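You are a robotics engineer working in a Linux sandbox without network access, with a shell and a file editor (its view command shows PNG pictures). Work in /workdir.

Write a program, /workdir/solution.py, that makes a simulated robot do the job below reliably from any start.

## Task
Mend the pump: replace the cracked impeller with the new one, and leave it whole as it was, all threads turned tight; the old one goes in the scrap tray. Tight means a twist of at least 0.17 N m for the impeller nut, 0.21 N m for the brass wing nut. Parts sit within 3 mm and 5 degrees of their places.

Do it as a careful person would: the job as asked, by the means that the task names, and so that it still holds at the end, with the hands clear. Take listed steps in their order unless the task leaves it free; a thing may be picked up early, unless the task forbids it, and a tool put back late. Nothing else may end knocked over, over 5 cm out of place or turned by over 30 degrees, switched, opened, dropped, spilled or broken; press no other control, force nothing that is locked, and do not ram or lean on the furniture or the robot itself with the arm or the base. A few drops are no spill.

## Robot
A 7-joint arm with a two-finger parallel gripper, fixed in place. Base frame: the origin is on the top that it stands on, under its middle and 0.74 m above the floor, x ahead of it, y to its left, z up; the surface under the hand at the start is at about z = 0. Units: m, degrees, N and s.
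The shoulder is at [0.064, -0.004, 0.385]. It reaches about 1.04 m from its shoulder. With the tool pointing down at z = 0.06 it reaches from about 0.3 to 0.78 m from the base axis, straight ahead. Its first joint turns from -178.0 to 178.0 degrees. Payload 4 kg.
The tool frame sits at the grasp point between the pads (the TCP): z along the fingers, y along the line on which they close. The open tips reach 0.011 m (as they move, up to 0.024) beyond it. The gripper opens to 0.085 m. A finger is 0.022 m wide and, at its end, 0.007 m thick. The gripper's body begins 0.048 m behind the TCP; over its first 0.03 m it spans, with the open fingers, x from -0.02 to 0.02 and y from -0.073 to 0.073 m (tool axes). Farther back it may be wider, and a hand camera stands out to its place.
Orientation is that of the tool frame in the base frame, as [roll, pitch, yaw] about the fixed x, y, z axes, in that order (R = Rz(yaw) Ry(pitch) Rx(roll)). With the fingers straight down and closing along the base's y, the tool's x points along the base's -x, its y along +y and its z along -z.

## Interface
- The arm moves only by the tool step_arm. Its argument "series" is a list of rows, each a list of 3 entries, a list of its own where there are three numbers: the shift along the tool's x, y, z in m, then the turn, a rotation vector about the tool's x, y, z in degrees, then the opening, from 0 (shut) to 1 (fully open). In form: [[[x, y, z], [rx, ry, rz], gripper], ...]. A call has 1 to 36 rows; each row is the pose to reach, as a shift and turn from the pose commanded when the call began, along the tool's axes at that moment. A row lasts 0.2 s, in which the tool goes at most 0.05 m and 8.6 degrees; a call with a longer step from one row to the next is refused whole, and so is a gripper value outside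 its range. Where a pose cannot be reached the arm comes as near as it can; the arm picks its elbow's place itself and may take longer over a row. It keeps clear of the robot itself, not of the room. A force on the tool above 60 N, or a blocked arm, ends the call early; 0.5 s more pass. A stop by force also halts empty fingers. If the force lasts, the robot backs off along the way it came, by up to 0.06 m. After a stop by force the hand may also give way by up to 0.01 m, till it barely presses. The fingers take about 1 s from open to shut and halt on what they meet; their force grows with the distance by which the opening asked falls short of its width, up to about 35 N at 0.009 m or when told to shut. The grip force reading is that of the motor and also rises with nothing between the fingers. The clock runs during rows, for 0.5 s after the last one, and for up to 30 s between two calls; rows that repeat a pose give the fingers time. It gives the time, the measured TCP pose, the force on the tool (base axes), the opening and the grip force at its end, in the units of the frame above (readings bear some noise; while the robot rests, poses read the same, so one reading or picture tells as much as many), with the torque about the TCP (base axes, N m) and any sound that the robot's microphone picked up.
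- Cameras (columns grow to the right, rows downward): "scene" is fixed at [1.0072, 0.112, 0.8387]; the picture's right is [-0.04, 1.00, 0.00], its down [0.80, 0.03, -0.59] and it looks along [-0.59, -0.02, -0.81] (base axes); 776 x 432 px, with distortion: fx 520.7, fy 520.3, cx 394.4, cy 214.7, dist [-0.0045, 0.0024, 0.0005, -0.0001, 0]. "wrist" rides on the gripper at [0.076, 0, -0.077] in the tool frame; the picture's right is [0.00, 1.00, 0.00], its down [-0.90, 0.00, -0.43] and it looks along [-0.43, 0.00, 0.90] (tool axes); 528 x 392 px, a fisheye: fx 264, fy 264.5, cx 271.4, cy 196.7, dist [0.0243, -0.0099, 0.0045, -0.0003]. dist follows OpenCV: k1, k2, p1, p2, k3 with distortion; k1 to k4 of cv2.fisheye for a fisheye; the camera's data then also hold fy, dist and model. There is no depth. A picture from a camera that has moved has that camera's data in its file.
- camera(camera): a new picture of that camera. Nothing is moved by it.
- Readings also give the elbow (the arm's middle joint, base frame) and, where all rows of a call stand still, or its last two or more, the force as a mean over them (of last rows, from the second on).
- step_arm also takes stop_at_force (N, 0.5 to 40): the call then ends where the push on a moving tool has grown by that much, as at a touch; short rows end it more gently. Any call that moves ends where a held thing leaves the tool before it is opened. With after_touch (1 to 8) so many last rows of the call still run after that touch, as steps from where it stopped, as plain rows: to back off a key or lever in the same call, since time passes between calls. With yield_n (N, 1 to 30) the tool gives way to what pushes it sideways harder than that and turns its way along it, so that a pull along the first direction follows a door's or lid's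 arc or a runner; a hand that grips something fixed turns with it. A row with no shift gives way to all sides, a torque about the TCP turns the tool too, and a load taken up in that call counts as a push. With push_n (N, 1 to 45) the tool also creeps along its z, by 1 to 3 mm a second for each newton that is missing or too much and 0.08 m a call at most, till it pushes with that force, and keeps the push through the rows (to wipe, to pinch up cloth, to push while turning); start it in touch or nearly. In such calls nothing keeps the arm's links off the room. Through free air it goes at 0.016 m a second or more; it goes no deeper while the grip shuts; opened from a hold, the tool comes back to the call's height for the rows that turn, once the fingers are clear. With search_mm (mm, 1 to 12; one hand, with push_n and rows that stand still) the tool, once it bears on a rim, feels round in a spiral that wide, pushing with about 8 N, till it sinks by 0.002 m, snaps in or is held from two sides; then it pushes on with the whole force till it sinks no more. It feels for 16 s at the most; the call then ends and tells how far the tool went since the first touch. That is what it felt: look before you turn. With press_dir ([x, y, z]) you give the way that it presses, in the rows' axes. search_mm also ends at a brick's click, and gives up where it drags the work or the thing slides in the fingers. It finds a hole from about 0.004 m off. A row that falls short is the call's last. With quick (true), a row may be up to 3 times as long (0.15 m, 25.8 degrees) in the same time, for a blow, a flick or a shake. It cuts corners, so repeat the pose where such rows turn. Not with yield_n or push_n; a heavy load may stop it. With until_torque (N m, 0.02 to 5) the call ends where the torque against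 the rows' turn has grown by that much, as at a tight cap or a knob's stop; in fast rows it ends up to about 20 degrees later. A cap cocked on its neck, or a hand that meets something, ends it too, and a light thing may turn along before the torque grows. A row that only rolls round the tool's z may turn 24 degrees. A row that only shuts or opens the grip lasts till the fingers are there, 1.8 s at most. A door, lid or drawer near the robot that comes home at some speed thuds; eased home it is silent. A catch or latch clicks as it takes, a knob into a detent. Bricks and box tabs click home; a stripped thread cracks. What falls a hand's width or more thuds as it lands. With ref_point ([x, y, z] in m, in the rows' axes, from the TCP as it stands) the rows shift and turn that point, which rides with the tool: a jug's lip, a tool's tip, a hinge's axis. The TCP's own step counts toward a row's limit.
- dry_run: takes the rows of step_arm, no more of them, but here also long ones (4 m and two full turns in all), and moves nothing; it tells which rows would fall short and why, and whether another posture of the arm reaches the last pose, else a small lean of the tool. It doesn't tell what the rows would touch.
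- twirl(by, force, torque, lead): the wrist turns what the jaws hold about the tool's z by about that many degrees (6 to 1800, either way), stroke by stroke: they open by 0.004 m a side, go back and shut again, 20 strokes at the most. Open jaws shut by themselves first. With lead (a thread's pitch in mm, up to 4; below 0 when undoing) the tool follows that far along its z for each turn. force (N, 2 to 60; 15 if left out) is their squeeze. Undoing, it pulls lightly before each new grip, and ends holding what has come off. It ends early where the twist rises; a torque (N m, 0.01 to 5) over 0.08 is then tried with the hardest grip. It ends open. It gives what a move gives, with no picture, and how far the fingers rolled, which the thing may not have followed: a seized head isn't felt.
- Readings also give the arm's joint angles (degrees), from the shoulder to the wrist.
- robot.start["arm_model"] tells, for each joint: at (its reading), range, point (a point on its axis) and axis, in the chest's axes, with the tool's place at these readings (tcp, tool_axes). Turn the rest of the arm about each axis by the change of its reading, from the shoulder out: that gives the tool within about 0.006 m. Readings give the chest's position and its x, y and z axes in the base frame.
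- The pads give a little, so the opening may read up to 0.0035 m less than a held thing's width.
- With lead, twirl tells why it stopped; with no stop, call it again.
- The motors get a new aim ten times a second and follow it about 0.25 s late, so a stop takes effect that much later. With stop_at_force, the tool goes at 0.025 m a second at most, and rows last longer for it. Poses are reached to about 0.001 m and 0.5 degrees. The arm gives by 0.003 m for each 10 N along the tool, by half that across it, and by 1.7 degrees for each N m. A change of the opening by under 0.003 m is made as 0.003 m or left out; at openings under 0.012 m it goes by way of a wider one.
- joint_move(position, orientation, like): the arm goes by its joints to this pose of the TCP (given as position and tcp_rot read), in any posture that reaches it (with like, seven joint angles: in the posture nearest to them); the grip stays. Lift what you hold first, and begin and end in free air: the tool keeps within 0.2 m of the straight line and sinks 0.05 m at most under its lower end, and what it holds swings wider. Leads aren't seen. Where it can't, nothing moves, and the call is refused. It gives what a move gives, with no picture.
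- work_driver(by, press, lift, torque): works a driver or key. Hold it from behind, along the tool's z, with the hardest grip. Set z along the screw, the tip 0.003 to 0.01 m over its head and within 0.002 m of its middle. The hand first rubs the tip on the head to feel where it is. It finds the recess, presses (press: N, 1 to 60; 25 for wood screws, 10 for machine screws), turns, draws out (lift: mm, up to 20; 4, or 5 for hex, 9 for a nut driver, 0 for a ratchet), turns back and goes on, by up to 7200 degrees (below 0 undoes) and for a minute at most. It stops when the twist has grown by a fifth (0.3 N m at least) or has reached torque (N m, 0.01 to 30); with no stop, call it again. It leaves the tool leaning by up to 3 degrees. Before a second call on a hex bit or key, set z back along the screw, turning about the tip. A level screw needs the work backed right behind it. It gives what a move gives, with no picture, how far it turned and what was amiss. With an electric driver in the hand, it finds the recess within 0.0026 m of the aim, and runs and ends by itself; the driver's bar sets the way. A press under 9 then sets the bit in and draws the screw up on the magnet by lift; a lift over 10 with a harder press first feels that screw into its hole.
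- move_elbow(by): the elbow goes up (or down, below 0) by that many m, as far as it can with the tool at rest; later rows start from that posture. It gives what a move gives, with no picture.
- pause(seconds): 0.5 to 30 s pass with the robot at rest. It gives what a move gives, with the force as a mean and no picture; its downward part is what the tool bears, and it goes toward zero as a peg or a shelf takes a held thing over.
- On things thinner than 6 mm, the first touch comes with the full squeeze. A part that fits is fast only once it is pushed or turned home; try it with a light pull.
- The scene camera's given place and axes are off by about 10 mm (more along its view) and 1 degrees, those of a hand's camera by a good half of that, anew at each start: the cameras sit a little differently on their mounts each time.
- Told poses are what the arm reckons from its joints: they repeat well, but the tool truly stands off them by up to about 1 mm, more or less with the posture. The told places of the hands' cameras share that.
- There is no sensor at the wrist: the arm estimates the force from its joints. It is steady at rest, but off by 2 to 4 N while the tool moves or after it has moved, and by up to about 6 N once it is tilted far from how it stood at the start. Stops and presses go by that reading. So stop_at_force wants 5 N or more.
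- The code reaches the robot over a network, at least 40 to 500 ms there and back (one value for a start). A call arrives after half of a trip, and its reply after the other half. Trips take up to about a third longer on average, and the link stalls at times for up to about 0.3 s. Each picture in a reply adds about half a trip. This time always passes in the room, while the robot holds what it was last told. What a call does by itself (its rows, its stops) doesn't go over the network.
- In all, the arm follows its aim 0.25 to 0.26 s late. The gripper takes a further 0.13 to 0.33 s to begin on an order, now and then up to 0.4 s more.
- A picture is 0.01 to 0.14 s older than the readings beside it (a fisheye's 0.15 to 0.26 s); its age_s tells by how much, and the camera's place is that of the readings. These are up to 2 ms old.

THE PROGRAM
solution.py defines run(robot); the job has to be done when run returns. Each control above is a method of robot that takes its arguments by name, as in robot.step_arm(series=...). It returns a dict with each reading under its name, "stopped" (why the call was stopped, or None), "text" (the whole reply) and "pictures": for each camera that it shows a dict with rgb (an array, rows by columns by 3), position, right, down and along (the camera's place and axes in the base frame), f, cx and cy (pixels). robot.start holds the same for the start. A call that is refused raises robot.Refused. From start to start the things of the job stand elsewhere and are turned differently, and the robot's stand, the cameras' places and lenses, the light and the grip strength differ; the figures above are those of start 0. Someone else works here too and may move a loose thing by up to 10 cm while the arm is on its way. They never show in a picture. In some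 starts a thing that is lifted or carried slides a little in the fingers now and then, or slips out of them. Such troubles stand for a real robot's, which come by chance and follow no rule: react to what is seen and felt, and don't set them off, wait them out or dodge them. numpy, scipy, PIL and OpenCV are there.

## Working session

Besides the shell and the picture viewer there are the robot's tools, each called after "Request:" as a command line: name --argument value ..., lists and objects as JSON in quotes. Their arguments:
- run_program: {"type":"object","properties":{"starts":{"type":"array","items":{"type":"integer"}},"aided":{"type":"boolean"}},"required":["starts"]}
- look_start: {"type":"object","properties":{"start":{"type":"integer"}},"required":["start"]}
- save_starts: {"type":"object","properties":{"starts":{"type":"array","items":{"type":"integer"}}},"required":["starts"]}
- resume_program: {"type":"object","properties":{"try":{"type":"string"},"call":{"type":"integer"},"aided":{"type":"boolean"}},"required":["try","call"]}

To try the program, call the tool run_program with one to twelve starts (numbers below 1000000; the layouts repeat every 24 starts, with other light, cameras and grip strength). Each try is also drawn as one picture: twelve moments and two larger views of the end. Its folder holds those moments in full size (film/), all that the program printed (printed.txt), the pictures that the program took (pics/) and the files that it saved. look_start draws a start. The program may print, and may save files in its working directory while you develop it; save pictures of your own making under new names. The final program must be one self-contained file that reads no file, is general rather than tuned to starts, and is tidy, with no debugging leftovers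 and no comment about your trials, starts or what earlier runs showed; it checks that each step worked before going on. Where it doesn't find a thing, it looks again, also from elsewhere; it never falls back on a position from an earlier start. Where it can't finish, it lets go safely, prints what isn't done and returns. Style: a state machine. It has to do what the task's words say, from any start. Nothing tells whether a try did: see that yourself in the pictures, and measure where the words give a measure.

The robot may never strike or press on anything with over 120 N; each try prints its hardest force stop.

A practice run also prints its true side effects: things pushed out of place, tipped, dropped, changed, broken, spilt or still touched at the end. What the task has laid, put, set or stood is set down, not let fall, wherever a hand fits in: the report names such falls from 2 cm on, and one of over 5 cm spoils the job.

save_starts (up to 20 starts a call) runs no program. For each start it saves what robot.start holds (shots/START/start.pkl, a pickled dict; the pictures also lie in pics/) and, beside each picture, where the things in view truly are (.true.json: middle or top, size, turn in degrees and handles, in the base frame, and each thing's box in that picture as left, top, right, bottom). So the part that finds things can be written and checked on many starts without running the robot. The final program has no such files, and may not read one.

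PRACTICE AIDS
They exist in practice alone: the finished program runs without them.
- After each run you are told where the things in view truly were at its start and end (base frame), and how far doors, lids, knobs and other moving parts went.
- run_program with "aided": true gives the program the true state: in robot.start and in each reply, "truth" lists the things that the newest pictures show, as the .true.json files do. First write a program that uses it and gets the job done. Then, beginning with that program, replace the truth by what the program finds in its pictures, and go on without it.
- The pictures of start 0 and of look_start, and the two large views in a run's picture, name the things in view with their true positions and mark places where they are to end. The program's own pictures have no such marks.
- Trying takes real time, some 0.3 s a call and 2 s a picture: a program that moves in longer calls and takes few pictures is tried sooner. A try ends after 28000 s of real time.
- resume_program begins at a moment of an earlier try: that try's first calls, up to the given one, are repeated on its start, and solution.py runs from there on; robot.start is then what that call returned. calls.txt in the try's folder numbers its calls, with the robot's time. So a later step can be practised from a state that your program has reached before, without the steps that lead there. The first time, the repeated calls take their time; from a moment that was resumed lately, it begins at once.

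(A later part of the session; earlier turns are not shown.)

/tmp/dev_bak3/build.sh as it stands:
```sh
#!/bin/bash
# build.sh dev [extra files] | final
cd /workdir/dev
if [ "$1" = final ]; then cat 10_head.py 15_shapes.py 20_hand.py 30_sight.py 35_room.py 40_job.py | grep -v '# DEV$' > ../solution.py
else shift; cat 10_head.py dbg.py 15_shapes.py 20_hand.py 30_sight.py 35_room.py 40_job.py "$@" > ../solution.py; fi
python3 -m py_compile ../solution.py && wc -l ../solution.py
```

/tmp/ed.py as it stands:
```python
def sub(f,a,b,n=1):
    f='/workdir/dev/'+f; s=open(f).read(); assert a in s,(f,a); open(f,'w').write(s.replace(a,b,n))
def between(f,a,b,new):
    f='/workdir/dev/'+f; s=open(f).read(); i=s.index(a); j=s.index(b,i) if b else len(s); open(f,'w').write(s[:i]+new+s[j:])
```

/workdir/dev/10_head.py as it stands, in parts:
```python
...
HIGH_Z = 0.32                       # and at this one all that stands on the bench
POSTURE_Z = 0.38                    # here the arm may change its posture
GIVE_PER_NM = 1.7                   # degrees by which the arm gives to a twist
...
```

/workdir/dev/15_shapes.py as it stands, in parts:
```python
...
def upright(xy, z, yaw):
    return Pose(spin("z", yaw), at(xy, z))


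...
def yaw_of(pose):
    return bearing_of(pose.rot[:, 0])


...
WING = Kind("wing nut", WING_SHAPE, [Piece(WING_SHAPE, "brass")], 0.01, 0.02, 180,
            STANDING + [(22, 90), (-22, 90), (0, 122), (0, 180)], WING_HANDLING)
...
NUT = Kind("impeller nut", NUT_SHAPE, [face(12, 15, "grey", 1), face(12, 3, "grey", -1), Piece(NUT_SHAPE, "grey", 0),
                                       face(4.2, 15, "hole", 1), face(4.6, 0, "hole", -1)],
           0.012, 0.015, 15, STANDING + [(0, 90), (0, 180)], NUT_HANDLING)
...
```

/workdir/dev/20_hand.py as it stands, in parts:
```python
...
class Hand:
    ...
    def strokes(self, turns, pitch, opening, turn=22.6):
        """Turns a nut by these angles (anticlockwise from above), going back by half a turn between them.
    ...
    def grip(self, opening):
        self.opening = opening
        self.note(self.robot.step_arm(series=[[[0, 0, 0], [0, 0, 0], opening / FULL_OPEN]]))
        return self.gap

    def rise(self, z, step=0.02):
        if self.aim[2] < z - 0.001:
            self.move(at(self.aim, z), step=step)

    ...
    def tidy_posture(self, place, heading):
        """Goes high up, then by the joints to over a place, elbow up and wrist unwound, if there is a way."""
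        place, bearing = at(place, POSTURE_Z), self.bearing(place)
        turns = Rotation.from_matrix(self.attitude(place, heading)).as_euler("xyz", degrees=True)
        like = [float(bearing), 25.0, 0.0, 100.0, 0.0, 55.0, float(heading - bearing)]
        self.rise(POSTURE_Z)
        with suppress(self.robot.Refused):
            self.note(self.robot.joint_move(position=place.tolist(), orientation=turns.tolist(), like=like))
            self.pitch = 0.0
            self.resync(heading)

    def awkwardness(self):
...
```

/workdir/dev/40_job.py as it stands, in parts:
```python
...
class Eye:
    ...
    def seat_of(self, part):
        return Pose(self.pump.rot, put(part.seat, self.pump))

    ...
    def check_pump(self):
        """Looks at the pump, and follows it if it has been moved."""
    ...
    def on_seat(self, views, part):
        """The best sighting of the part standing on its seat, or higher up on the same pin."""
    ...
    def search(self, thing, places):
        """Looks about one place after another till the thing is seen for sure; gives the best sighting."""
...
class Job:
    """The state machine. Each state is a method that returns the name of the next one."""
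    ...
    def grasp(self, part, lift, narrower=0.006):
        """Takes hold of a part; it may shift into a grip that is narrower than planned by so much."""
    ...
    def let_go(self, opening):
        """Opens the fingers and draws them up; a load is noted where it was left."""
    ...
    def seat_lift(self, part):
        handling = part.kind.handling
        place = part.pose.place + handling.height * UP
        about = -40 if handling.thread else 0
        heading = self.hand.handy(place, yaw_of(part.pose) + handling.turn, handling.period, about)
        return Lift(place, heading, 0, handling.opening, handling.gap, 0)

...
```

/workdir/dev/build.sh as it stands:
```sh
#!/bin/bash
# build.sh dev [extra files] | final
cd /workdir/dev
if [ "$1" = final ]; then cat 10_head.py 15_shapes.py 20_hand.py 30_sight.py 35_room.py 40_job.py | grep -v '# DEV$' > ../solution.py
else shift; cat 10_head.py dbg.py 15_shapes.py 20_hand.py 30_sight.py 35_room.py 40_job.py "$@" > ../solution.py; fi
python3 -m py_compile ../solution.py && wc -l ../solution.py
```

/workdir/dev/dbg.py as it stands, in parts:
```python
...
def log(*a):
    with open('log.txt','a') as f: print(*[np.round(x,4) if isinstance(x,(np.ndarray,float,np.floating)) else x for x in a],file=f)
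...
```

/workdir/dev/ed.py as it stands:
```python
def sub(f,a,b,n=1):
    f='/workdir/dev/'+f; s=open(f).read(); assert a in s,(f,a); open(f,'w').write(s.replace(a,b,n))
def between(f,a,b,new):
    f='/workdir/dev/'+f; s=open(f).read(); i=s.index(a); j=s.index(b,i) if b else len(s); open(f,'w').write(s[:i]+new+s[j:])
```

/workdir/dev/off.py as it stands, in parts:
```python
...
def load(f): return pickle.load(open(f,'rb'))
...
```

```bash
cd /workdir && sed -n 1,75p runs/031_start203/calls.txt | tr '\n' ';'; echo; ls runs/031_start203/pics | head -60 | tr '\n' ' '; python3 - <<'E'
import json,glob
for f in sorted(glob.glob('/workdir/runs/031_start203/pics/*wrist.json'))[:40]:
    d=json.load(open(f)); print(f[-14:],d.get('position'),d.get('along'), d.get('right'))
E
grep -l "near the robot" runs/*/log.txt; cat runs/031_start203/printed.txt
```

```text
1 1.0 s step_arm;2 2.1 s step_arm;3 3.5 s step_arm;4 8.2 s joint_move;5 9.6 s step_arm;6 9.9 s camera;7 13.3 s step_arm;8 14.9 s step_arm;9 15.2 s camera;10 19.6 s step_arm;11 19.9 s camera;12 26.7 s step_arm;13 27.0 s camera;14 33.1 s step_arm;15 35.1 s step_arm;16 35.4 s camera;17 39.8 s step_arm;18 40.2 s camera;19 44.7 s step_arm;20 45.0 s camera;21 51.9 s step_arm;22 54.1 s step_arm;23 54.5 s camera;24 60.4 s step_arm;25 60.7 s camera;26 63.2 s step_arm;27 67.2 s step_arm;28 68.5 s step_arm;29 71.3 s step_arm;30 73.3 s step_arm;31 75.1 s step_arm;32 76.2 s step_arm;33 91.2 s step_arm;34 105.8 s step_arm;35 119.5 s step_arm;36 134.8 s step_arm;37 149.3 s step_arm;38 164.2 s step_arm;39 178.4 s step_arm;40 180.4 s step_arm;41 183.4 s step_arm;42 185.6 s step_arm;43 187.4 s step_arm;44 190.2 s step_arm;45 192.5 s step_arm;46 193.9 s step_arm;47 195.7 s step_arm;48 197.9 s step_arm;49 199.1 s step_arm;50 200.9 s step_arm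;51 201.2 s camera;52 204.1 s step_arm;53 211.7 s joint_move;54 212.8 s step_arm;55 215.0 s step_arm;56 215.3 s camera;57 218.7 s step_arm;58 218.9 s camera;59 224.8 s step_arm;60 225.2 s camera;61 227.2 s step_arm;62 230.1 s step_arm;63 231.5 s step_arm;64 232.7 s step_arm;65 235.7 s step_arm;66 237.5 s step_arm;67 239.4 s step_arm;68 240.4 s step_arm;69 255.3 s step_arm;70 270.4 s step_arm;71 284.1 s step_arm;72 298.9 s step_arm;73 314.5 s step_arm;74 329.8 s step_arm;75 344.3 s step_arm;
000_scene.json 000_scene.png 000_wrist.json 000_wrist.png 007_wrist.json 007_wrist.png 011_wrist.json 011_wrist.png 014_wrist.json 014_wrist.png 017_wrist.json 017_wrist.png 021_wrist.json 021_wrist.png 024_wrist.json 024_wrist.png 026_wrist.json 026_wrist.png 031_wrist.json 031_wrist.png 034_wrist.json 034_wrist.png 071_wrist.json 071_wrist.png 077_wrist.json 077_wrist.png 079_wrist.json 079_wrist.png 082_wrist.json 082_wrist.png 116_wrist.json 116_wrist.png 118_wrist.json 118_wrist.png 120_wrist.json 120_wrist.png 122_wrist.json 122_wrist.png 139_wrist.json 139_wrist.png 141_wrist.json 141_wrist.png 143_wrist.json 143_wrist.png 146_wrist.json 146_wrist.png 176_wrist.json 176_wrist.png 178_wrist.json 178_wrist.png 184_wrist.json 184_wrist.png 186_wrist.json 186_wrist.png 188_wrist.json 188_wrist.png 190_wrist.json 190_wrist.png 206_wrist.json 206_wrist.png 000_wrist.json [-0.0651, 0.4772, 0.415] [0.4304, 0.0012, -0.9027] [0.001, 1.0, 0.0018]
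007_wrist.json [0.2354, 0.6022, 0.4614] [-0.1215, -0.4126, -0.9028] [0.9608, -0.2772, -0.0026]
011_wrist.json [0.3053, 0.5563, 0.4007] [-0.1691, -0.3912, -0.9047] [0.9147, -0.4041, 0.0037]
014_wrist.json [0.2, 0.5048, 0.401] [0.4194, -0.1014, -0.9021] [0.2379, 0.9713, 0.0014]
017_wrist.json [0.3383, 0.4439, 0.401] [-0.3554, 0.2395, -0.9035] [-0.5552, -0.8317, -0.0021]
021_wrist.json [0.3297, 0.4381, 0.2706] [-0.3171, 0.2997, -0.8998] [-0.6872, -0.7265, 0.0002]
024_wrist.json [0.3041, 0.5616, 0.2706] [-0.1738, -0.3932, -0.9029] [0.917, -0.3991, -0.0028]
026_wrist.json [0.1959, 0.4964, 0.2701] [0.4312, -0.0255, -0.9019] [0.0649, 0.9979, 0.0029]
031_wrist.json [0.2088, 0.5341, 0.2903] [0.3579, -0.2371, -0.9032] [0.5518, 0.834, -0.0003]
034_wrist.json [0.3485, 0.4728, 0.2903] [-0.4189, 0.1038, -0.9021] [-0.2354, -0.9719, -0.0026]
071_wrist.json [0.1836, 0.3883, 0.2909] [0.3386, -0.2626, -0.9036] [0.6179, 0.7863, 0.003]
077_wrist.json [0.317, 0.3162, 0.2911] [-0.4077, 0.139, -0.9025] [-0.3193, -0.9477, -0.0017]
079_wrist.json [0.3486, 0.4724, 0.2906] [-0.418, 0.1038, -0.9025] [-0.2398, -0.9709, -0.0005]
082_wrist.json [0.2095, 0.5333, 0.2907] [0.3594, -0.2381, -0.9023] [0.5512, 0.8344, -0.0006]
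116_wrist.json [0.4376, 0.5794, 0.2902] [-0.4107, 0.1282, -0.9027] [-0.2884, -0.9575, -0.0047]
118_wrist.json [0.3018, 0.6471, 0.2907] [0.3478, -0.2538, -0.9026] [0.5968, 0.8024, 0.0043]
120_wrist.json [0.2089, 0.5338, 0.2901] [0.3608, -0.2381, -0.9017] [0.5503, 0.835, -0.0003]
122_wrist.json [0.3487, 0.4731, 0.2909] [-0.419, 0.1034, -0.902] [-0.2375, -0.9714, -0.0011]
139_wrist.json [0.4912, 0.4253, 0.2902] [-0.382, 0.2071, -0.9007] [-0.4735, -0.8808, -0.0018]
141_wrist.json [0.3719, 0.519, 0.2908] [0.2847, -0.3209, -0.9033] [0.747, 0.6648, -0.0007]
143_wrist.json [0.2096, 0.5337, 0.2908] [0.3569, -0.2384, -0.9032] [0.5541, 0.8325, -0.0008]
146_wrist.json [0.3486, 0.4737, 0.2904] [-0.4192, 0.101, -0.9023] [-0.2329, -0.9725, -0.0006]
176_wrist.json [0.2202, 0.564, 0.2908] [-0.4299, -0.0125, -0.9028] [0.032, -0.9995, -0.0014]
178_wrist.json [0.0701, 0.5856, 0.2908] [0.4087, -0.131, -0.9033] [0.3156, 0.9489, 0.0052]
184_wrist.json [0.2094, 0.5336, 0.2903] [0.363, -0.2362, -0.9014] [0.5504, 0.8349, 0.0029]
186_wrist.json [0.3484, 0.4727, 0.2912] [-0.4152, 0.1062, -0.9035] [-0.237, -0.9715, -0.0053]
188_wrist.json [0.3389, 0.7181, 0.2921] [-0.3699, 0.2361, -0.8986] [-0.092, -0.9717, -0.2175]
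190_wrist.json [0.1936, 0.7583, 0.2919] [0.4437, 0.0086, -0.8961] [0.4244, 0.8787, 0.2187]
206_wrist.json [0.1954, 0.7585, 0.2912] [0.4407, 0.0013, -0.8976] [0.4302, 0.8775, 0.2124]
208_wrist.json [0.3409, 0.7158, 0.2914] [-0.3704, 0.2401, -0.8973] [-0.0973, -0.9708, -0.2195]
210_wrist.json [0.3485, 0.473, 0.2899] [-0.4202, 0.0992, -0.902] [-0.2337, -0.9723, 0.002]
213_wrist.json [0.2098, 0.5338, 0.2905] [0.3602, -0.2387, -0.9018] [0.5525, 0.8335, 0.0]
215_wrist.json [0.2865, 0.3899, 0.2903] [0.2794, -0.3244, -0.9037] [0.7641, 0.6451, 0.0048]
217_wrist.json [0.4031, 0.2933, 0.2904] [-0.3741, 0.2181, -0.9013] [-0.4997, -0.8662, -0.0022]
234_wrist.json [0.3484, 0.473, 0.2907] [-0.418, 0.1037, -0.9025] [-0.2336, -0.9723, -0.0036]
236_wrist.json [0.209, 0.5334, 0.2902] [0.3606, -0.2376, -0.902] [0.5518, 0.8339, 0.0009]
238_wrist.json [0.0702, 0.5867, 0.2909] [0.4074, -0.1361, -0.9031] [0.3171, 0.9484, 0.0001]
240_wrist.json [0.2205, 0.5652, 0.2911] [-0.4311, -0.0149, -0.9022] [0.0305, -0.9995, 0.002]
282_wrist.json [0.3484, 0.4734, 0.2904] [-0.4178, 0.1023, -0.9028] [-0.2266, -0.974, -0.0056]
284_wrist.json [0.2094, 0.5332, 0.2907] [0.3579, -0.2359, -0.9035] [0.5501, 0.8351, -0.0001]
Trouble in survey: the move ended early: stopped in row 2: the arm was blocked (arm near the robot's body)
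Trouble in survey: the move ended early: stopped in row 2: the arm was blocked (arm near the robot's body)
The pump is mended and tight; the cracked impeller is in the scrap tray.
```

View /workdir/runs/031_start203/film.png

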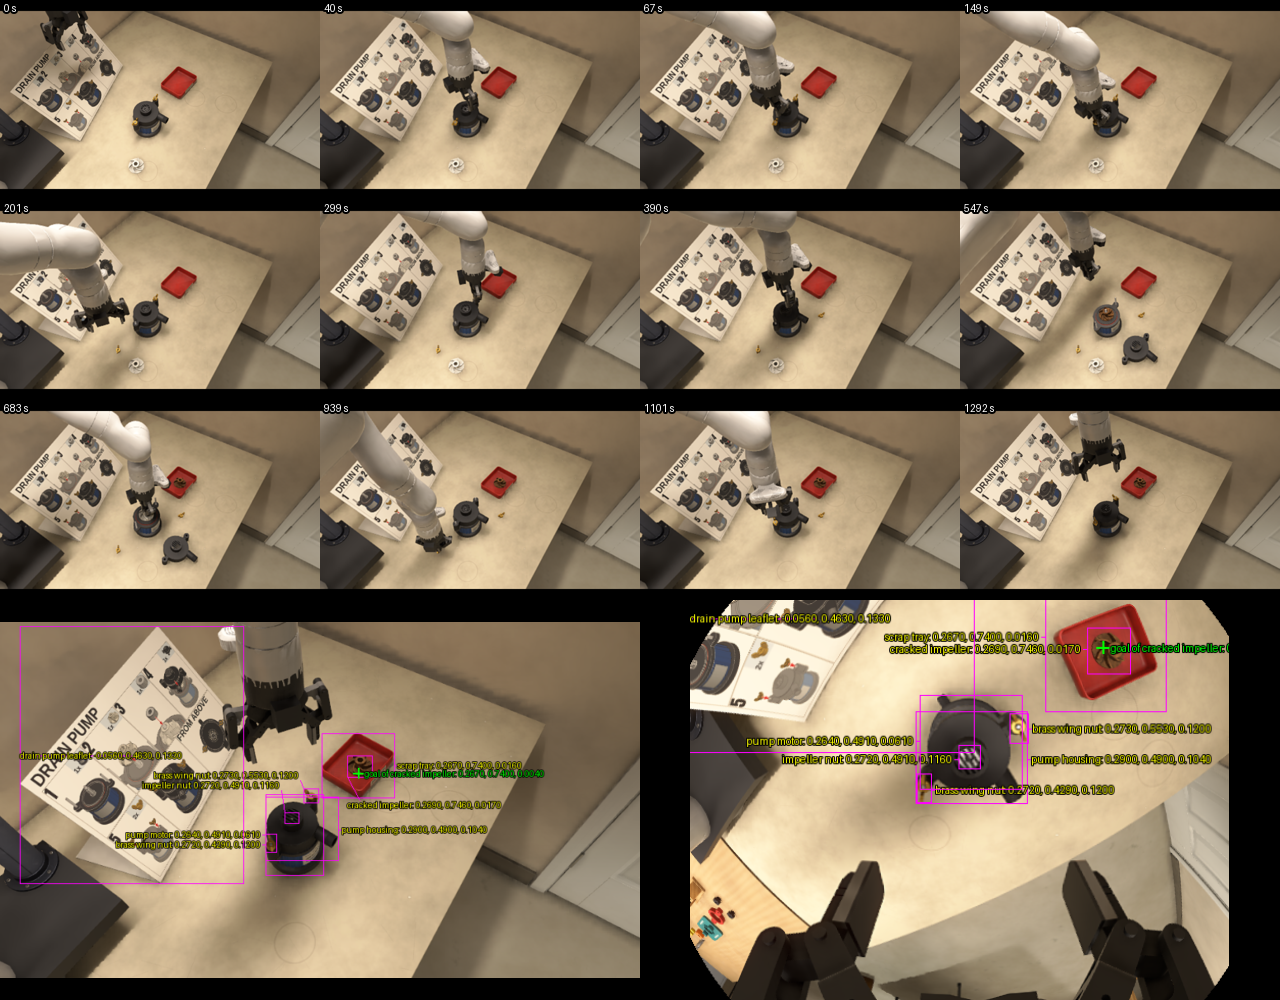

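```bash
cd /workdir && python3 - <<'E'
import pickle,glob,numpy as np
for f in sorted(glob.glob('shots/*/start.pkl'),key=lambda f:int(f.split('/')[1])):
    d=pickle.load(open(f,'rb')); print(f.split('/')[1],d['position'],d['tcp_rot'],d['joint angles'],d['elbow'])
E
for n in runs/0[23]*_start*; do s=${n##*start}; if [ $((s%24)) = 11 ] && [ -f $n/trace.txt ]; then echo $n; head -4 $n/trace.txt | cut -c1-250; fi; done; grep -h "blocked" runs/0[23]*/trace.txt | cut -c1-260 | head
```

```text
0 [0.3361, 0.3105, 0.3505] [-180.0, 0.0, 180.0] [42.8, 17.9, -7.1, 95.8, 2.3, 66.4, 129.4] [0.158, 0.0831, 0.7851]
1 [0.4406, 0.0947, 0.4008] [180.0, 0.0, -180.0] [-30.5, 23.1, -63.2, 92.1, 20.9, 77.9, 144.7] [0.1931, -0.0888, 0.774]
2 [0.4182, 0.036, 0.3905] [180.0, 0.0, 179.9] [-48.8, 24.3, -76.4, 98.7, 24.3, 76.5, 147.6] [0.163, -0.133, 0.771]
3 [0.5559, -0.0527, 0.3235] [-180.0, 0.0, 180.0] [23.3, 35.6, 50.5, 83.8, -27.9, 73.7, -150.3] [0.2921, 0.0909, 0.7242]
4 [0.354, 0.3282, 0.3159] [179.9, 0.0, 180.0] [42.6, 23.1, -7.7, 95.0, 3.4, 62.1, 128.8] [0.185, 0.1071, 0.7721]
5 [0.4534, 0.2992, 0.4036] [-180.0, 0.0, 179.9] [31.0, 26.4, -10.0, 73.1, 4.5, 80.9, 139.2] [0.2222, 0.0909, 0.7621]
6 [0.5085, 0.0368, 0.4023] [-180.0, 0.0, 180.0] [-33.3, 33.6, -66.0, 81.2, 30.5, 84.5, 148.2] [0.245, -0.1331, 0.7389]
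7 [0.4636, 0.0753, 0.3878] [180.0, 0.0, 180.0] [-31.7, 27.3, -63.8, 90.7, 24.9, 77.7, 145.0] [0.2151, -0.1062, 0.7609]
8 [0.3826, -0.3855, 0.3397] [-179.9, -0.1, 180.0] [-41.8, 29.3, 13.7, 80.3, -6.9, 71.2, -124.1] [0.2112, -0.142, 0.7511]
9 [0.0772, 0.4323, 0.3632] [179.9, 0.1, -180.0] [84.7, 19.2, -4.0, 91.2, 1.5, 69.5, 91.0] [0.0778, 0.1369, 0.782]
10 [0.4353, -0.3249, 0.4099] [-180.0, 0.0, -179.9] [-31.2, 26.2, 16.4, 72.3, -7.2, 82.5, -133.0] [0.218, -0.1021, 0.761]
11 [0.4813, 0.2428, 0.3867] [-180.0, 0.0, -180.0] [15.2, 27.3, -23.8, 76.8, 10.9, 78.1, 141.1] [0.2461, 0.0439, 0.76]
12 [0.2652, 0.3751, 0.3498] [-180.0, 0.0, 180.0] [58.2, 19.4, -4.1, 93.7, 1.4, 67.0, 117.5] [0.138, 0.1148, 0.7819]
13 [0.464, 0.283, 0.3755] [180.0, 0.0, 180.0] [26.3, 27.4, -14.0, 77.1, 6.6, 76.2, 139.7] [0.2351, 0.08, 0.759]
14 [-0.0427, 0.3739, 0.4133] [180.0, 0.0, 179.9] [94.5, 11.9, -13.4, 92.1, 2.8, 76.3, 71.7] [0.0591, 0.0858, 0.7971]
15 [-0.0437, 0.4578, 0.3951] [179.9, 0.0, 180.0] [97.7, 23.1, -7.5, 79.7, 3.0, 77.4, 74.7] [0.043, 0.1629, 0.772]
16 [0.4495, 0.0954, 0.4147] [-179.9, -0.1, -179.9] [-33.9, 30.4, -76.3, 88.3, 29.6, 84.7, 136.6] [0.227, -0.124, 0.7509]
17 [0.5684, 0.1674, 0.3602] [-180.0, 0.1, 180.0] [-4.4, 39.9, -45.5, 68.6, 27.5, 82.0, 142.3] [0.3251, -0.0281, 0.7101]
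18 [0.2817, 0.3634, 0.3417] [179.9, 0.0, 180.0] [55.0, 19.5, -4.6, 95.1, 1.6, 65.4, 120.0] [0.1451, 0.1108, 0.7819]
19 [0.3118, 0.4259, 0.3369] [179.9, 0.0, -180.0] [55.8, 28.5, -5.5, 81.8, 2.8, 69.7, 118.4] [0.177, 0.1632, 0.7549]
20 [0.1983, 0.4148, 0.32] [-180.0, 0.0, -180.0] [66.7, 22.4, -6.6, 95.2, 2.8, 62.6, 105.9] [0.128, 0.1439, 0.7739]
21 [0.4349, 0.1557, 0.3951] [179.9, 0.1, 180.0] [-14.3, 21.5, -51.7, 90.8, 17.2, 76.0, 140.4] [0.2028, -0.0451, 0.7779]
22 [0.2825, 0.3627, 0.3714] [179.9, 0.0, -179.9] [55.5, 18.0, -3.7, 91.4, 1.2, 70.6, 120.7] [0.1379, 0.104, 0.7851]
23 [0.4633, 0.2434, 0.3912] [179.9, 0.0, 179.9] [17.1, 24.7, -21.5, 79.5, 9.0, 77.4, 141.2] [0.228, 0.046, 0.768]
runs/022_start107
0.0 [0.247, 0.388, 0.331] [180.0, 0.0, 179.9] [0.0, 0.0, 0.0] [0.0, 0.0, 0.0] 0.0853 0.1 [58.5, 21.0, -7.7, 95.2, 3.0, 64.0, 112.9] 
1.1 [0.2467, 0.3881, 0.3609] [179.9, 0.0, 179.9] [-0.6, -0.6, -0.6] [0.11, -0.07, -0.05] 0.0853 0.0 [58.2, 19.3, -8.2, 91.8, 2.8, 69.0, 113.1] 
2.6 [0.2718, 0.4899, 0.3589] [-179.8, -0.1, -180.0] [-0.3, -0.9, 0.0] [0.25, -0.08, 0.07] 0.0853 0.1 [61.7, 33.4, -8.7, 69.6, 4.8, 77.6, 109.9] 
8.8 [0.272, 0.4904, 0.3401] [-179.8, 0.2, 66.5] [0.1, -1.4, 0.5] [0.23, 0.17, 0.07] 0.0853 0.1 [77.6, 34.1, 20.2, 72.8, -11.7, 75.2, 8.8] 
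runs/025_start131
0.0 [0.0835, 0.4516, 0.4061] [-180.0, 0.1, 180.0] [0.0, 0.0, 0.0] [0.0, 0.0, 0.0] 0.0852 0.1 [83.0, 20.4, -5.8, 81.5, 2.2, 78.3, 91.2] 
5.0 [0.1538, 0.5415, 0.38] [-180.0, 0.0, 80.3] [0.1, 0.3, 0.8] [-0.04, -0.07, 0.09] 0.0852 0.0 [86.9, 34.5, 13.5, 63.7, -7.7, 82.6, 5.6] 
6.2 [0.1536, 0.5429, 0.3799] [-180.0, 0.0, 80.3] [1.3, -0.1, 1.2] [0.01, 0.28, 0.14] 0.0852 0.1 [86.9, 34.7, 13.5, 63.4, -7.7, 82.7, 5.6] 
9.9 [0.2643, 0.4931, 0.3794] [-180.0, 0.1, 67.5] [-0.5, 0.3, 1.6] [-0.21, -0.02, -0.1] 0.0852 0.2 [77.1, 32.5, 18.0, 67.8, -9.7, 81.3, 7.2] 
runs/027_start155
0.0 [0.2986, 0.3495, 0.3773] [180.0, 0.0, -180.0] [0.0, 0.0, 0.0] [0.0, 0.0, 0.0] 0.0853 0.1 [52.6, 17.4, -3.9, 91.1, 1.2, 71.5, 123.2] 
1.3 [0.2985, 0.3496, 0.3798] [180.0, 0.0, -180.0] [0.3, 1.0, 0.4] [-0.2, -0.04, 0.0] 0.0853 0.1 [52.6, 17.3, -3.9, 90.8, 1.2, 71.9, 123.2] 
7.8 [0.2199, 0.5256, 0.3797] [-180.0, -0.2, 73.2] [-0.3, 1.2, 0.1] [-0.13, -0.15, 0.06] 0.0853 0.0 [81.8, 34.5, 17.3, 64.2, -9.9, 82.4, 7.0] 
9.0 [0.2191, 0.5268, 0.3799] [-179.8, 0.2, 73.2] [1.0, 1.1, -1.0] [-0.1, -0.02, 0.08] 0.0853 0.0 [81.6, 35.0, 17.2, 63.2, -10.0, 83.4, 7.0] 
runs/028_start155
0.0 [0.2986, 0.3495, 0.3773] [180.0, 0.0, -180.0] [0.0, 0.0, 0.0] [0.0, 0.0, 0.0] 0.0853 0.1 [52.6, 17.4, -3.9, 91.1, 1.2, 71.5, 123.2] 
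1.3 [0.2985, 0.3496, 0.3798] [180.0, 0.0, -180.0] [0.3, 1.0, 0.4] [-0.19, -0.02, -0.01] 0.0853 0.1 [52.6, 17.3, -3.9, 90.8, 1.2, 71.9, 123.2] 
7.8 [0.2199, 0.5256, 0.3797] [-180.0, -0.2, 73.2] [-0.3, 1.2, 0.1] [-0.13, -0.15, 0.06] 0.0853 0.0 [81.8, 34.5, 17.3, 64.2, -9.9, 82.4, 7.0] 
9.0 [0.2191, 0.5268, 0.3799] [-179.8, 0.2, 73.2] [1.0, 1.1, -1.0] [-0.1, -0.01, 0.07] 0.0853 0.0 [81.6, 35.0, 17.2, 63.2, -10.0, 83.4, 7.0] 
2103.8 [0.4251, 0.6564, 0.3333] [164.8, -6.2, 141.9] [1.4, 0.3, 1.3] [-0.22, -0.02, 0.1] 0.0604 0.1 [60.5, 56.8, 5.6, 30.4, -9.2, 77.2, 83.8] stopped in row 1: the arm was blocked (hand on something out
```

Request:
save_starts --starts '[203]'

```text
shots/203: start.pkl, pics/000_scene.true.json, pics/000_wrist.true.json
```

View /workdir/runs/031_start203/pics/000_scene.png

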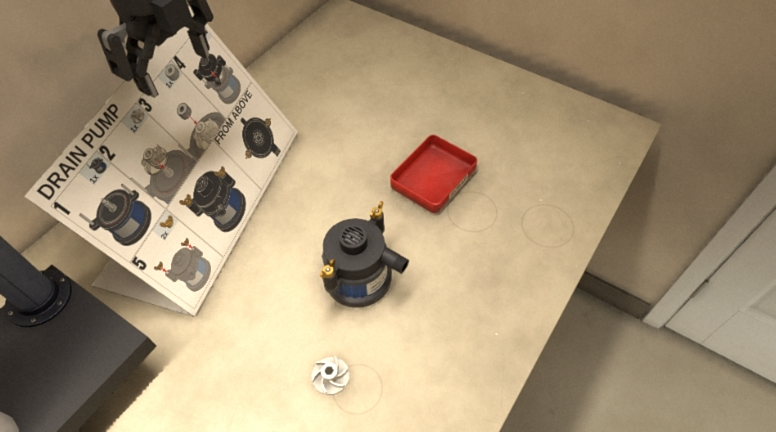

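```bash
cd /workdir && python3 - <<'E'
import pickle,glob,numpy as np
d=pickle.load(open('shots/203/start.pkl','rb')); print(d['position'],d['tcp_rot'],d['joint angles'],d['elbow']); print(d['text'][:1500]); print(d['arm_model']); print(d['pictures']['scene']['position'])
E
grep -h "blocked" runs/*/trace.txt runs/*/log.txt runs/*/printed.txt | cut -c1-330 | head
```

```text
[0.0114, 0.477, 0.3344] [-180.0, 0.0, 179.9] [92.6, 26.7, -4.8, 85.3, 2.3, 68.1, 82.2] [0.057, 0.1891, 0.7611]
time: 0.0
position: [0.0114, 0.477, 0.3344]
tcp_rot: [-180.0, 0.0, 179.9]
contact_force: [0.0, 0.0, 0.0]
wrist_torque: [0.0, 0.0, 0.0]
finger_gap: 0.0853
gripper_force: 0.1
joint angles: [92.6, 26.7, -4.8, 85.3, 2.3, 68.1, 82.2]
elbow: [0.057, 0.1891, 0.7611]
chest position: [-0.0001, 0.0001, 0.3849]
chest axes: [[1.0, -0.0004, 0.0], [0.0004, 1.0, 0.0], [0.0, 0.0, 1.0]]
{'at': [92.58, 26.69, -4.79, 85.29, 2.34, 68.09, 82.24], 'range': [[-175.0, 175.0], [-126.0, 126.0], [-175.0, 175.0], [2.0, 145.0], [-175.0, 175.0], [-117.0, 117.0], [-175.0, 175.0]], 'point': [[0.06, 0.0, -0.1283], [0.0654, 0.0002, 0.0], [0.0675, 0.0949, 0.188], [0.0569, 0.1886, 0.3762], [0.0246, 0.3795, 0.2988], [0.0112, 0.4768, 0.2593], [0.0111, 0.4769, 0.0918]], 'axis': [[0.0, 0.0, 1.0], [-0.999, -0.0449, 0.0], [0.0202, -0.4487, -0.8935], [-0.9922, -0.1193, 0.0375], [0.1246, -0.9195, 0.3727], [-0.9909, -0.1345, -0.0004], [-0.0003, -0.0005, 1.0]], 'slides': [False, False, False, False, False, False, False], 'tcp': [0.0112, 0.477, -0.0502], 'tool_axes': [[-1.0, 0.0006, -0.0003], [0.0006, 1.0, 0.0005], [0.0003, 0.0005, -1.0]]}
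[0.5696 0.1594 0.8287]
2103.8 [0.4251, 0.6564, 0.3333] [164.8, -6.2, 141.9] [1.4, 0.3, 1.3] [-0.22, -0.02, 0.1] 0.0604 0.1 [60.5, 56.8, 5.6, 30.4, -9.2, 77.2, 83.8] stopped in row 1: the arm was blocked (hand on something out
   !! 2103.8 stops so far: 3, the hardest at 60 N | stopped in row 1: the arm was blocked (hand on something outside); the commanded pose is now the measured one
Trouble in survey: the move ended early: stopped in row 2: the arm was blocked (arm near the robot's body)
Trouble in survey: the move ended early: stopped in row 2: the arm was blocked (arm near the robot's body)
```

Request:
look_start --start 203

```text
time: 0.0
position: [0.0114, 0.477, 0.3344]
tcp_rot: [-180.0, 0.0, 179.9]
contact_force: [0.0, 0.0, 0.0]
wrist_torque: [0.0, 0.0, 0.0]
finger_gap: 0.0853
gripper_force: 0.1
joint angles: [92.6, 26.7, -4.8, 85.3, 2.3, 68.1, 82.2]
elbow: [0.057, 0.1891, 0.7611]
chest position: [-0.0001, 0.0001, 0.3849]
chest axes: [[1.0, -0.0004, 0.0], [0.0004, 1.0, 0.0], [0.0, 0.0, 1.0]]
pictures: runs/033_start203/pics/000_scene.png, runs/033_start203/pics/000_wrist.png
```

```bash
cd /workdir && cat > solution.py <<'E'
def run(robot):
    for k in range(4):
        z = 0.38 - (r if k else robot.start)["position"][2]
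        r = robot.step_arm(series=[[[0,0,-z*s/3],[0,0,0],1] for s in (1,2,3)])
        print([l for l in r["text"].split("\n") if not l.startswith(("chest","finger","gripper","truth","taken"))])
    print(robot.dry_run(series=[[[0,0,-0.05],[0,0,0],1]])["text"])
E
```

```text
(no output)
```

Request:
run_program --starts '[203]' --aided true

```text
start 203: the program ran to its end; ended at 5 s after 5 calls; force stops 0; side effects: none; picture: runs/034_start203/film.png
truly, at the start (base frame, m): impeller middle [0.335, 0.332, 0.013], turned 126.0 degrees; pump housing middle [0.289, 0.49, 0.104], turned 90.0 degrees; impeller nut middle [0.272, 0.49, 0.116], turned 90.0 degrees; brass wing nut middle [0.272, 0.428, 0.12], turned 90.0 degrees; brass wing nut middle [0.272, 0.552, 0.12], turned 90.0 degrees; scrap tray inside top [0.267, 0.74, 0.004], turned 86.0 degrees; drain pump leaflet middle [-0.056, 0.463, 0.133], turned 106.0 degrees; pump motor middle [0.264, 0.49, 0.061], turned 90.0 degrees
truly, at the end (base frame, m): impeller middle [0.335, 0.332, 0.013], turned 126.0 degrees; pump housing middle [0.289, 0.49, 0.104], turned 90.0 degrees; impeller nut middle [0.272, 0.49, 0.116], turned 90.0 degrees; brass wing nut middle [0.272, 0.428, 0.12], turned 90.0 degrees; brass wing nut middle [0.272, 0.552, 0.12], turned 90.0 degrees; scrap tray inside top [0.267, 0.74, 0.004], turned 86.0 degrees; drain pump leaflet middle [-0.056, 0.463, 0.133], turned 106.0 degrees; pump motor middle [0.264, 0.49, 0.061], turned 90.0 degrees
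['time: 0.9', 'position: [0.0112, 0.477, 0.3355]', 'tcp_rot: [179.9, 0.0, 179.9]', 'contact_force: [0.5, 1.0, 0.9]', 'wrist_torque: [-0.11, 0.11, 0.05]', 'joint angles: [92.5, 26.6, -5.0, 85.2, 2.4, 68.1, 82.1]', 'elbow: [0.0569, 0.1881, 0.7611]', "joints allow a turn about the tool's z of: [0.0, -140.0]", 'stops so far: 1', "stopped in row 2: the arm was blocked (arm near the robot's body); the commanded pose is now the measured one"]
['time: 2.0', 'position: [0.0114, 0.4768, 0.3377]', 'tcp_rot: [179.9, 0.0, 179.9]', 'contact_force: [-0.8, -0.1, 1.8]', 'wrist_torque: [0.05, -0.15, -0.06]', 'joint angles: [92.3, 26.5, -5.3, 85.1, 2.6, 68.4, 82.0]', 'elbow: [0.0579, 0.187, 0.7621]', "joints allow a turn about the tool's z of: [0.0, -140.0]", 'stops so far: 2', "stopped in row 2: the arm was blocked (arm near the robot's body); the commanded pose is now the measured one"]
['time: 3.4', 'position: [0.011, 0.4766, 0.3793]', 'tcp_rot: [179.9, 0.0, 179.9]', 'contact_force: [0.2, 0.3, 1.2]', 'wrist_torque: [-0.16, -0.03, -0.16]', 'joint angles: [89.8, 24.9, -9.2, 79.8, 4.0, 75.5, 80.8]', 'elbow: [0.0661, 0.176, 0.7668]', "joints allow a turn about the tool's z of: [0.0, -140.0]", 'the forearm leant on something, up to 10 N', 'stops so far: 2']
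['time: 4.8', 'position: [0.0108, 0.4765, 0.3798]', 'tcp_rot: [-180.0, 0.0, 179.9]', 'contact_force: [-0.1, 0.0, 1.1]', 'wrist_torque: [-0.1, -0.08, -0.16]', 'joint angles: [89.9, 24.9, -9.2, 79.7, 4.0, 75.6, 80.8]', 'elbow: [0.0661, 0.1769, 0.7669]', "joints allow a turn about the tool's z of: [0.0, -140.0]", 'stops so far: 2']
every row is in reach
```

```bash
cd /workdir && cp /tmp/final_031.py solution.py
```

```text
(no output)
```

```bash
cd /workdir && cmp solution.py /tmp/final_031.py; grep -H "leant" runs/0[23]*/log.txt | cut -c1-220 | head -40; python3 - <<'E'
import pickle,numpy as np
d=pickle.load(open('shots/203/start.pkl','rb')); p=d['pictures']['scene']
def ray(u,v): return np.array(p['along'])+np.array(p['right'])*(u-p['cx'])/p['f']+np.array(p['down'])*(v-p['cy'])/p['fy']
for z in (0,0.03,0.06):
    r=ray(38,295); print(np.array(p['position'])+r*(z-p['position'][2])/r[2])
    r=ray(155,345); print('  corner',np.array(p['position'])+r*(z-p['position'][2])/r[2])
E
cat dev/sheet.py | head -20
```

```text
[-0.15444695  0.17156418  0.        ]
  corner [0.07361456 0.22051541 0.        ]
[-0.12823553  0.17112382  0.03      ]
  corner [0.09156986 0.21830295 0.03      ]
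[-0.1020241   0.17068346  0.06      ]
  corner [0.10952517 0.21609049 0.06      ]
import sys,pickle,cv2,numpy as np
def sheet(files,out,cols=3,scale=1.0,crop=None,gamma=1.0):
    ims=[]
    for f in files:
        if f.endswith('.pkl'):
            o=pickle.load(open(f,'rb')); im=list(o['pictures'].values())[-1]['rgb'][:,:,::-1].copy()
        else: im=cv2.imread(f)
        if crop: im=im[crop[1]:crop[3],crop[0]:crop[2]]
        im=cv2.resize(im,None,fx=scale,fy=scale,interpolation=cv2.INTER_CUBIC if scale>1 else cv2.INTER_AREA)
        if gamma!=1: im=(255*(im/255.)**gamma).astype(np.uint8)
        cv2.putText(im,f.split('/')[-1][:-4],(5,18),0,0.6,(0,255,255),1); ims.append(im)
    h=max(i.shape[0] for i in ims); w=max(i.shape[1] for i in ims)
    ims=[cv2.copyMakeBorder(i,0,h-i.shape[0],0,w-i.shape[1],0) for i in ims]
    while len(ims)%cols: ims.append(np.zeros_like(ims[0]))
    cv2.imwrite(out,np.vstack([np.hstack(ims[i:i+cols]) for i in range(0,len(ims),cols)]))
if __name__=='__main__':
    import argparse
    a=argparse.ArgumentParser(); a.add_argument('files',nargs='+'); a.add_argument('-o',default='v/s.png'); a.add_argument('-c',type=int,default=3); a.add_argument('-s',type=float,default=1); a.add_argument('-g',type=float,default=1); a.add_argument('--crop',type=int,nargs=4)
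    a=a.parse_args(); sheet(a.files,a.o,a.c,a.s,a.crop,a.g)
```

```bash
cd /workdir && python3 - <<'E'
import glob,re,numpy as np
n=0
for f in sorted(glob.glob('runs/0[23]*/log.txt')):
    L=open(f).read().split('\n')
    sv=[l for l in L if l.startswith('survey')]
    if not sv: continue
    pump=np.array(re.search(r'\[(.*?)\]',sv[-1]).group(1).split(),float); yaw=float(sv[-1].split(']')[1].split()[0])
    for i,l in enumerate(L):
        if l.startswith('STAGED impeller nut'):
            st=[x for x in L[:i] if x.startswith('==')][-1]
            nx=[x for x in L[i:] if 'found#' in x and 'impeller nut' in x or 'nowhere' in x or x.startswith('STAGED') and x is not l]
            r=nx[0] if nx else ''
            m=re.search(r'\[(.*?)\]',r)
            if m:
                p=np.array(m.group(1).split(),float); d=p-pump
                print(f[5:17],st.split()[1],l.split()[-1],'-> r %.3f dir %4.0f z %.3f'%(np.hypot(*d[:2]),(np.degrees(np.arctan2(d[1],d[0]))-yaw+180)%360-180,p[2]),re.search(r'tilt \d+',r).group(0))
            else: print(f[5:17],st.split()[1],l.split()[-1],'->',r[:70])
E
grep -H "left the tool" runs/02[45]*/log.txt | grep TROUBLE | cut -c1-150
```

```text
026_start132 strip 0.0401 -> r 0.308 dir  128 z 0.012 tilt 90
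026_start137 strip 0.0348 -> r 0.195 dir  -52 z 0.007 tilt 180
026_start138 strip 0.0493 -> r 0.209 dir   81 z 0.007 tilt 180
026_start139 build 0.0699 -> r 0.078 dir   42 z 0.007 tilt 0
026_start141 strip 0.0848 -> r 0.078 dir  131 z 0.007 tilt 0
026_start141 build 0.0273 -> r 0.115 dir  118 z 0.007 tilt 0
026_start145 strip 0.0737 -> r 0.103 dir   42 z 0.007 tilt 0
027_start150 strip 0.0849 -> r 0.162 dir  -10 z 0.012 tilt 90
027_start151 strip 0.0546 -> r 0.127 dir -142 z 0.007 tilt 180
027_start152 strip 0.0566 -> r 0.226 dir  122 z 0.007 tilt 180
027_start153 strip 0.0637 -> r 0.106 dir   46 z 0.007 tilt 180
027_start153 build 0.0357 -> r 0.185 dir  -97 z 0.007 tilt 180
027_start157 strip 0.0596 -> r 0.039 dir -173 z 0.086 tilt 12
027_start157 build 0.0465 -> r 0.069 dir  145 z 0.012 tilt 90
027_start159 build 0.0699 -> r 0.070 dir   40 z 0.007 tilt 0
027_start160 strip 0.0326 -> r 0.110 dir  132 z 0.012 tilt 90
028_start150 strip 0.0848 -> r 0.116 dir   34 z 0.007 tilt 180
028_start151 strip 0.0568 -> r 0.113 dir -101 z 0.012 tilt 90
028_start152 strip 0.0568 -> r 0.083 dir -155 z 0.007 tilt 180
028_start153 strip 0.0638 -> r 0.070 dir   47 z 0.007 tilt 0
028_start154 build 0.0734 -> r 0.237 dir   72 z 0.007 tilt 0
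028_start155 strip 0.0437 -> r 0.106 dir -157 z 0.012 tilt 90
028_start155 build 0.0531 -> r 0.063 dir  114 z 0.007 tilt 180
028_start157 strip 0.0616 -> r 0.069 dir   41 z 0.007 tilt 180
028_start157 build 0.0491 -> r 0.178 dir  -98 z 0.007 tilt 0
028_start159 build 0.0717 -> r 0.073 dir  117 z 0.007 tilt 0
028_start160 strip 0.0327 -> r 0.174 dir   94 z 0.012 tilt 90
028_start160 build 0.0297 -> r 0.045 dir  137 z 0.086 tilt 24
028_start161 strip 0.075 -> r 0.071 dir  -88 z 0.007 tilt 0
028_start161 build 0.062 -> r 0.150 dir  -96 z 0.012 tilt 90
029_start153 strip 0.0666 -> r 0.083 dir  -78 z 0.007 tilt 180
029_start153 build 0.0352 -> r 0.167 dir  -90 z 0.007 tilt 180
029_start154 build 0.0759 -> r 0.079 dir  117 z 0.007 tilt 0
029_start156 strip 0.0218 -> r 0.227 dir  118 z 0.007 tilt 0
029_start156 build 0.0612 -> r 0.095 dir -115 z 0.007 tilt 180
029_start163 strip 0.0155 -> TROUBLE recover the impeller nut is nowhere to be seen 1024.2
029_start165 strip 0.0462 -> r 0.242 dir   78 z 0.012 tilt 90
029_start165 build 0.0482 -> r 0.080 dir -151 z 0.012 tilt 90
029_start166 strip 0.0197 -> r 0.104 dir  -75 z 0.007 tilt 180
029_start166 build 0.0764 -> r 0.076 dir -157 z 0.007 tilt 0
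029_start167 strip 0.0226 -> r 0.107 dir  146 z 0.012 tilt 90
029_start168 strip 0.0778 -> r 0.080 dir -114 z 0.007 tilt 0
029_start169 strip 0.0194 -> r 0.116 dir  -73 z 0.007 tilt 180
029_start169 build 0.0632 -> r 0.294 dir -171 z 0.012 tilt 90
030_start156 strip 0.0203 -> r 0.070 dir   31 z 0.012 tilt 90
030_start156 build 0.0606 -> r 0.137 dir -150 z 0.007 tilt 0
030_start158 strip 0.0658 -> r 0.236 dir  -68 z 0.007 tilt 180
030_start158 build 0.0467 -> r 0.111 dir  -86 z 0.007 tilt 180
030_start163 strip 0.0157 -> r 0.243 dir  171 z 0.012 tilt 90
030_start164 strip 0.0733 -> r 0.122 dir  -34 z 0.007 tilt 180
030_start164 build 0.0299 -> r 0.045 dir -169 z 0.086 tilt 19
030_start167 strip 0.0227 -> r 0.306 dir  157 z 0.012 tilt 90
030_start167 build 0.035 -> r 0.230 dir  105 z 0.012 tilt 90
030_start168 strip 0.0789 -> r 0.084 dir  -59 z 0.007 tilt 0
030_start169 strip 0.0194 -> r 0.157 dir    1 z 0.007 tilt 180
030_start169 build 0.0631 -> r 0.194 dir  137 z 0.007 tilt 180
030_start172 strip 0.0466 -> r 0.071 dir   31 z 0.012 tilt 90
030_start172 build 0.0684 -> r 0.076 dir -150 z 0.007 tilt 0
030_start173 strip 0.0201 -> r 0.200 dir   63 z 0.012 tilt 90
030_start173 build 0.0266 -> TROUBLE recover the impeller nut is nowhere to be seen 1281.9
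030_start176 build 0.0554 -> r 0.110 dir   39 z 0.007 tilt 0
runs/024_start1/log.txt:TROUBLE strip the arm stopped: stopped in row 5: the held thing left the tool; the commanded pose is now the measured one 331.
runs/024_start1/log.txt:TROUBLE build the arm stopped: stopped in row 3: the held thing left the tool; the commanded pose is now the measured one 987.
runs/024_start1/log.txt:TROUBLE build the arm stopped: stopped in row 13: the held thing left the tool; the commanded pose is now the measured one 104
runs/024_start8/log.txt:TROUBLE strip the arm stopped: stopped in row 7: the held thing left the tool; the commanded pose is now the measured one 328.
runs/025_start120/log.txt:TROUBLE strip the arm stopped: stopped in row 10: the held thing left the tool; the commanded pose is now the measured one 1
runs/025_start120/log.txt:TROUBLE build the arm stopped: stopped in row 7: the held thing left the tool; the commanded pose is now the measured one 70
runs/025_start122/log.txt:TROUBLE build the arm stopped: stopped in row 12: the held thing left the tool; the commanded pose is now the measured one 7
runs/025_start130/log.txt:TROUBLE strip the arm stopped: stopped in row 3: the held thing left the tool; the commanded pose is now the measured one 31
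runs/025_start130/log.txt:TROUBLE build the arm stopped: stopped in row 7: the held thing left the tool; the commanded pose is now the measured one 84
runs/025_start130/log.txt:TROUBLE build the arm stopped: stopped in row 4: the held thing left the tool; the commanded pose is now the measured one 94
runs/025_start134/log.txt:TROUBLE strip the arm stopped: stopped in row 11: the held thing left the tool; the commanded pose is now the measured one 1
```

```bash
cd /workdir && python3 - <<'E'
import cv2,glob,json,numpy as np
best=[]
for f in glob.glob('shots/*/pics/000_scene.true.json'):
    for t in (lambda d: d if isinstance(d,list) else d.get('things',[]))(json.load(open(f))):
        if 'leaflet' in t['name']:
            b=t['box']; best.append(((b[2]-b[0])*(b[3]-b[1]),f,b))
best.sort(reverse=True); ims=[]
for a,f,b in best[:2]:
    im=cv2.imread(f.replace('.true.json','.png'))[max(0,b[1]):b[3],max(0,b[0]):b[2]]
    ims.append(cv2.resize(im,(int(im.shape[1]*760/im.shape[0]),760),interpolation=cv2.INTER_CUBIC)); print(f,b)
cv2.imwrite('v/leaf.png',np.hstack(ims))
E
```

```text
shots/203/pics/000_scene.true.json [24, 5, 298, 317]
shots/4/pics/000_scene.true.json [76, -6, 356, 292]
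```

View /workdir/v/leaf.png

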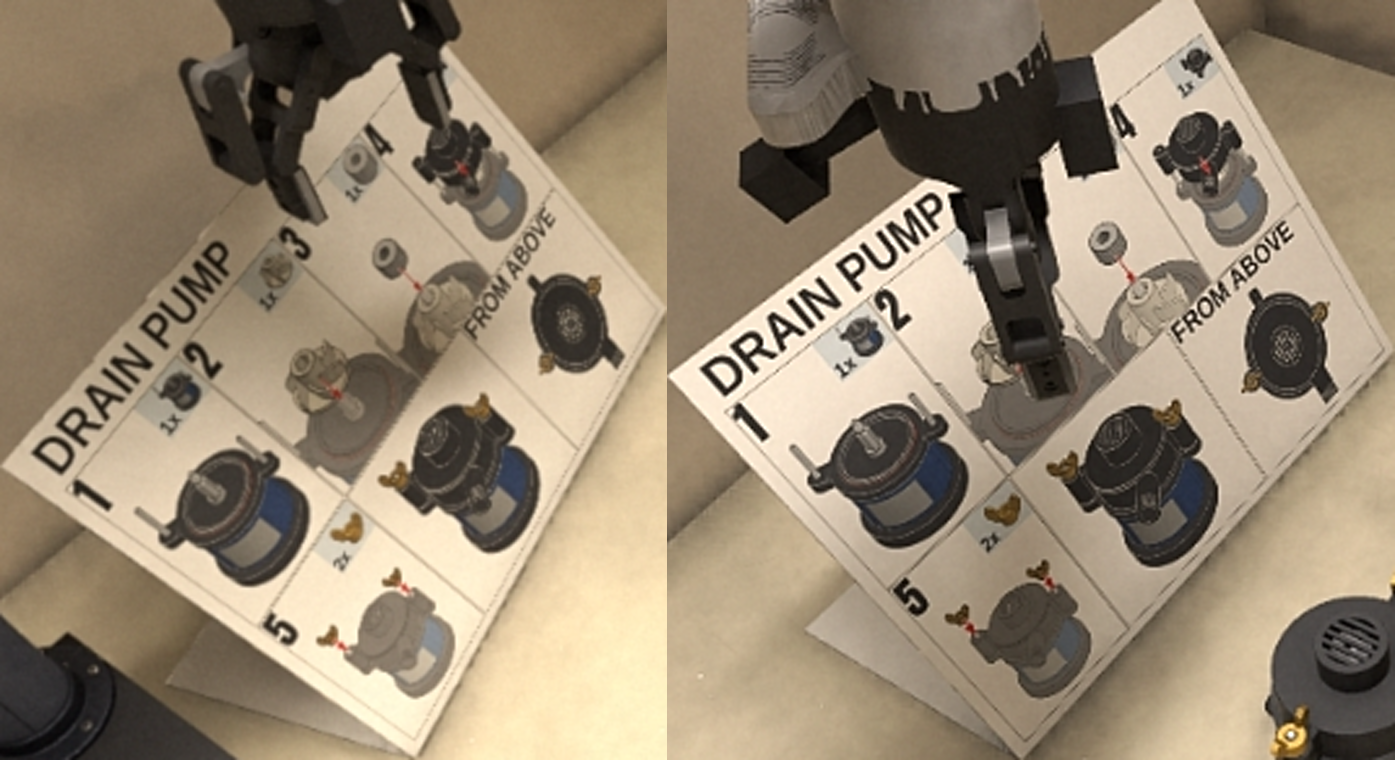

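```bash
cd /workdir && python3 - <<'E'
exec(open('/workdir/dev/ed.py').read())
sub('20_hand.py','''        self.rise(POSTURE_Z)
        with suppress(self.robot.Refused):''','''        try:
            self.rise(POSTURE_Z)
        except Trouble:
            if self.pos[2] < HIGH_Z:
                raise
        with suppress(self.robot.Refused):''')
E
cat > dev/check.py <<'E'


# ---- practice only: undoes each finished thread in small steps and logs the twist
def _probe(self, part):
    hand, h = self.hand, part.kind.handling
    if part.kind is WING: part.pose = self.eye.on_seat(self.eye.pump_views, part).pose
    part.pose = upright(self.eye.seat_of(part).place, part.seat[2], yaw_of(part.pose))
    self.grasp(part, self.seat_lift(part))
    out = []
    for k in range(14):
        hand.strokes([4], 0, h.thread.opening, 2)
        twist, rot = hand.twist, hand.rot
        hand.grip(h.gap + 0.009)
        out.append((round(hand.twist - twist, 2), round(-Rotation.from_matrix(rot @ hand.rot.T).as_rotvec(degrees=True)[2] / GIVE_PER_NM, 2)))
    log('PROBE', part.kind.name, [float(o[0]) for o in out], [float(o[1]) for o in out])
    self.load = None
    self.let_go(h.opening)
_build, _inspect = Job.build, Job.inspect
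def _b(self):
    part = self.part
    nxt = _build(self)
    if part.kind is NUT:
        self.eye.check_pump(); _probe(self, part)
    return nxt
def _i(self):
    nxt = _inspect(self)
    for w in self.wings: _probe(self, w)
    return nxt
Job.build, Job.inspect = _b, _i
E
dev/build.sh dev check.py
```

```text
1699 ../solution.py
```

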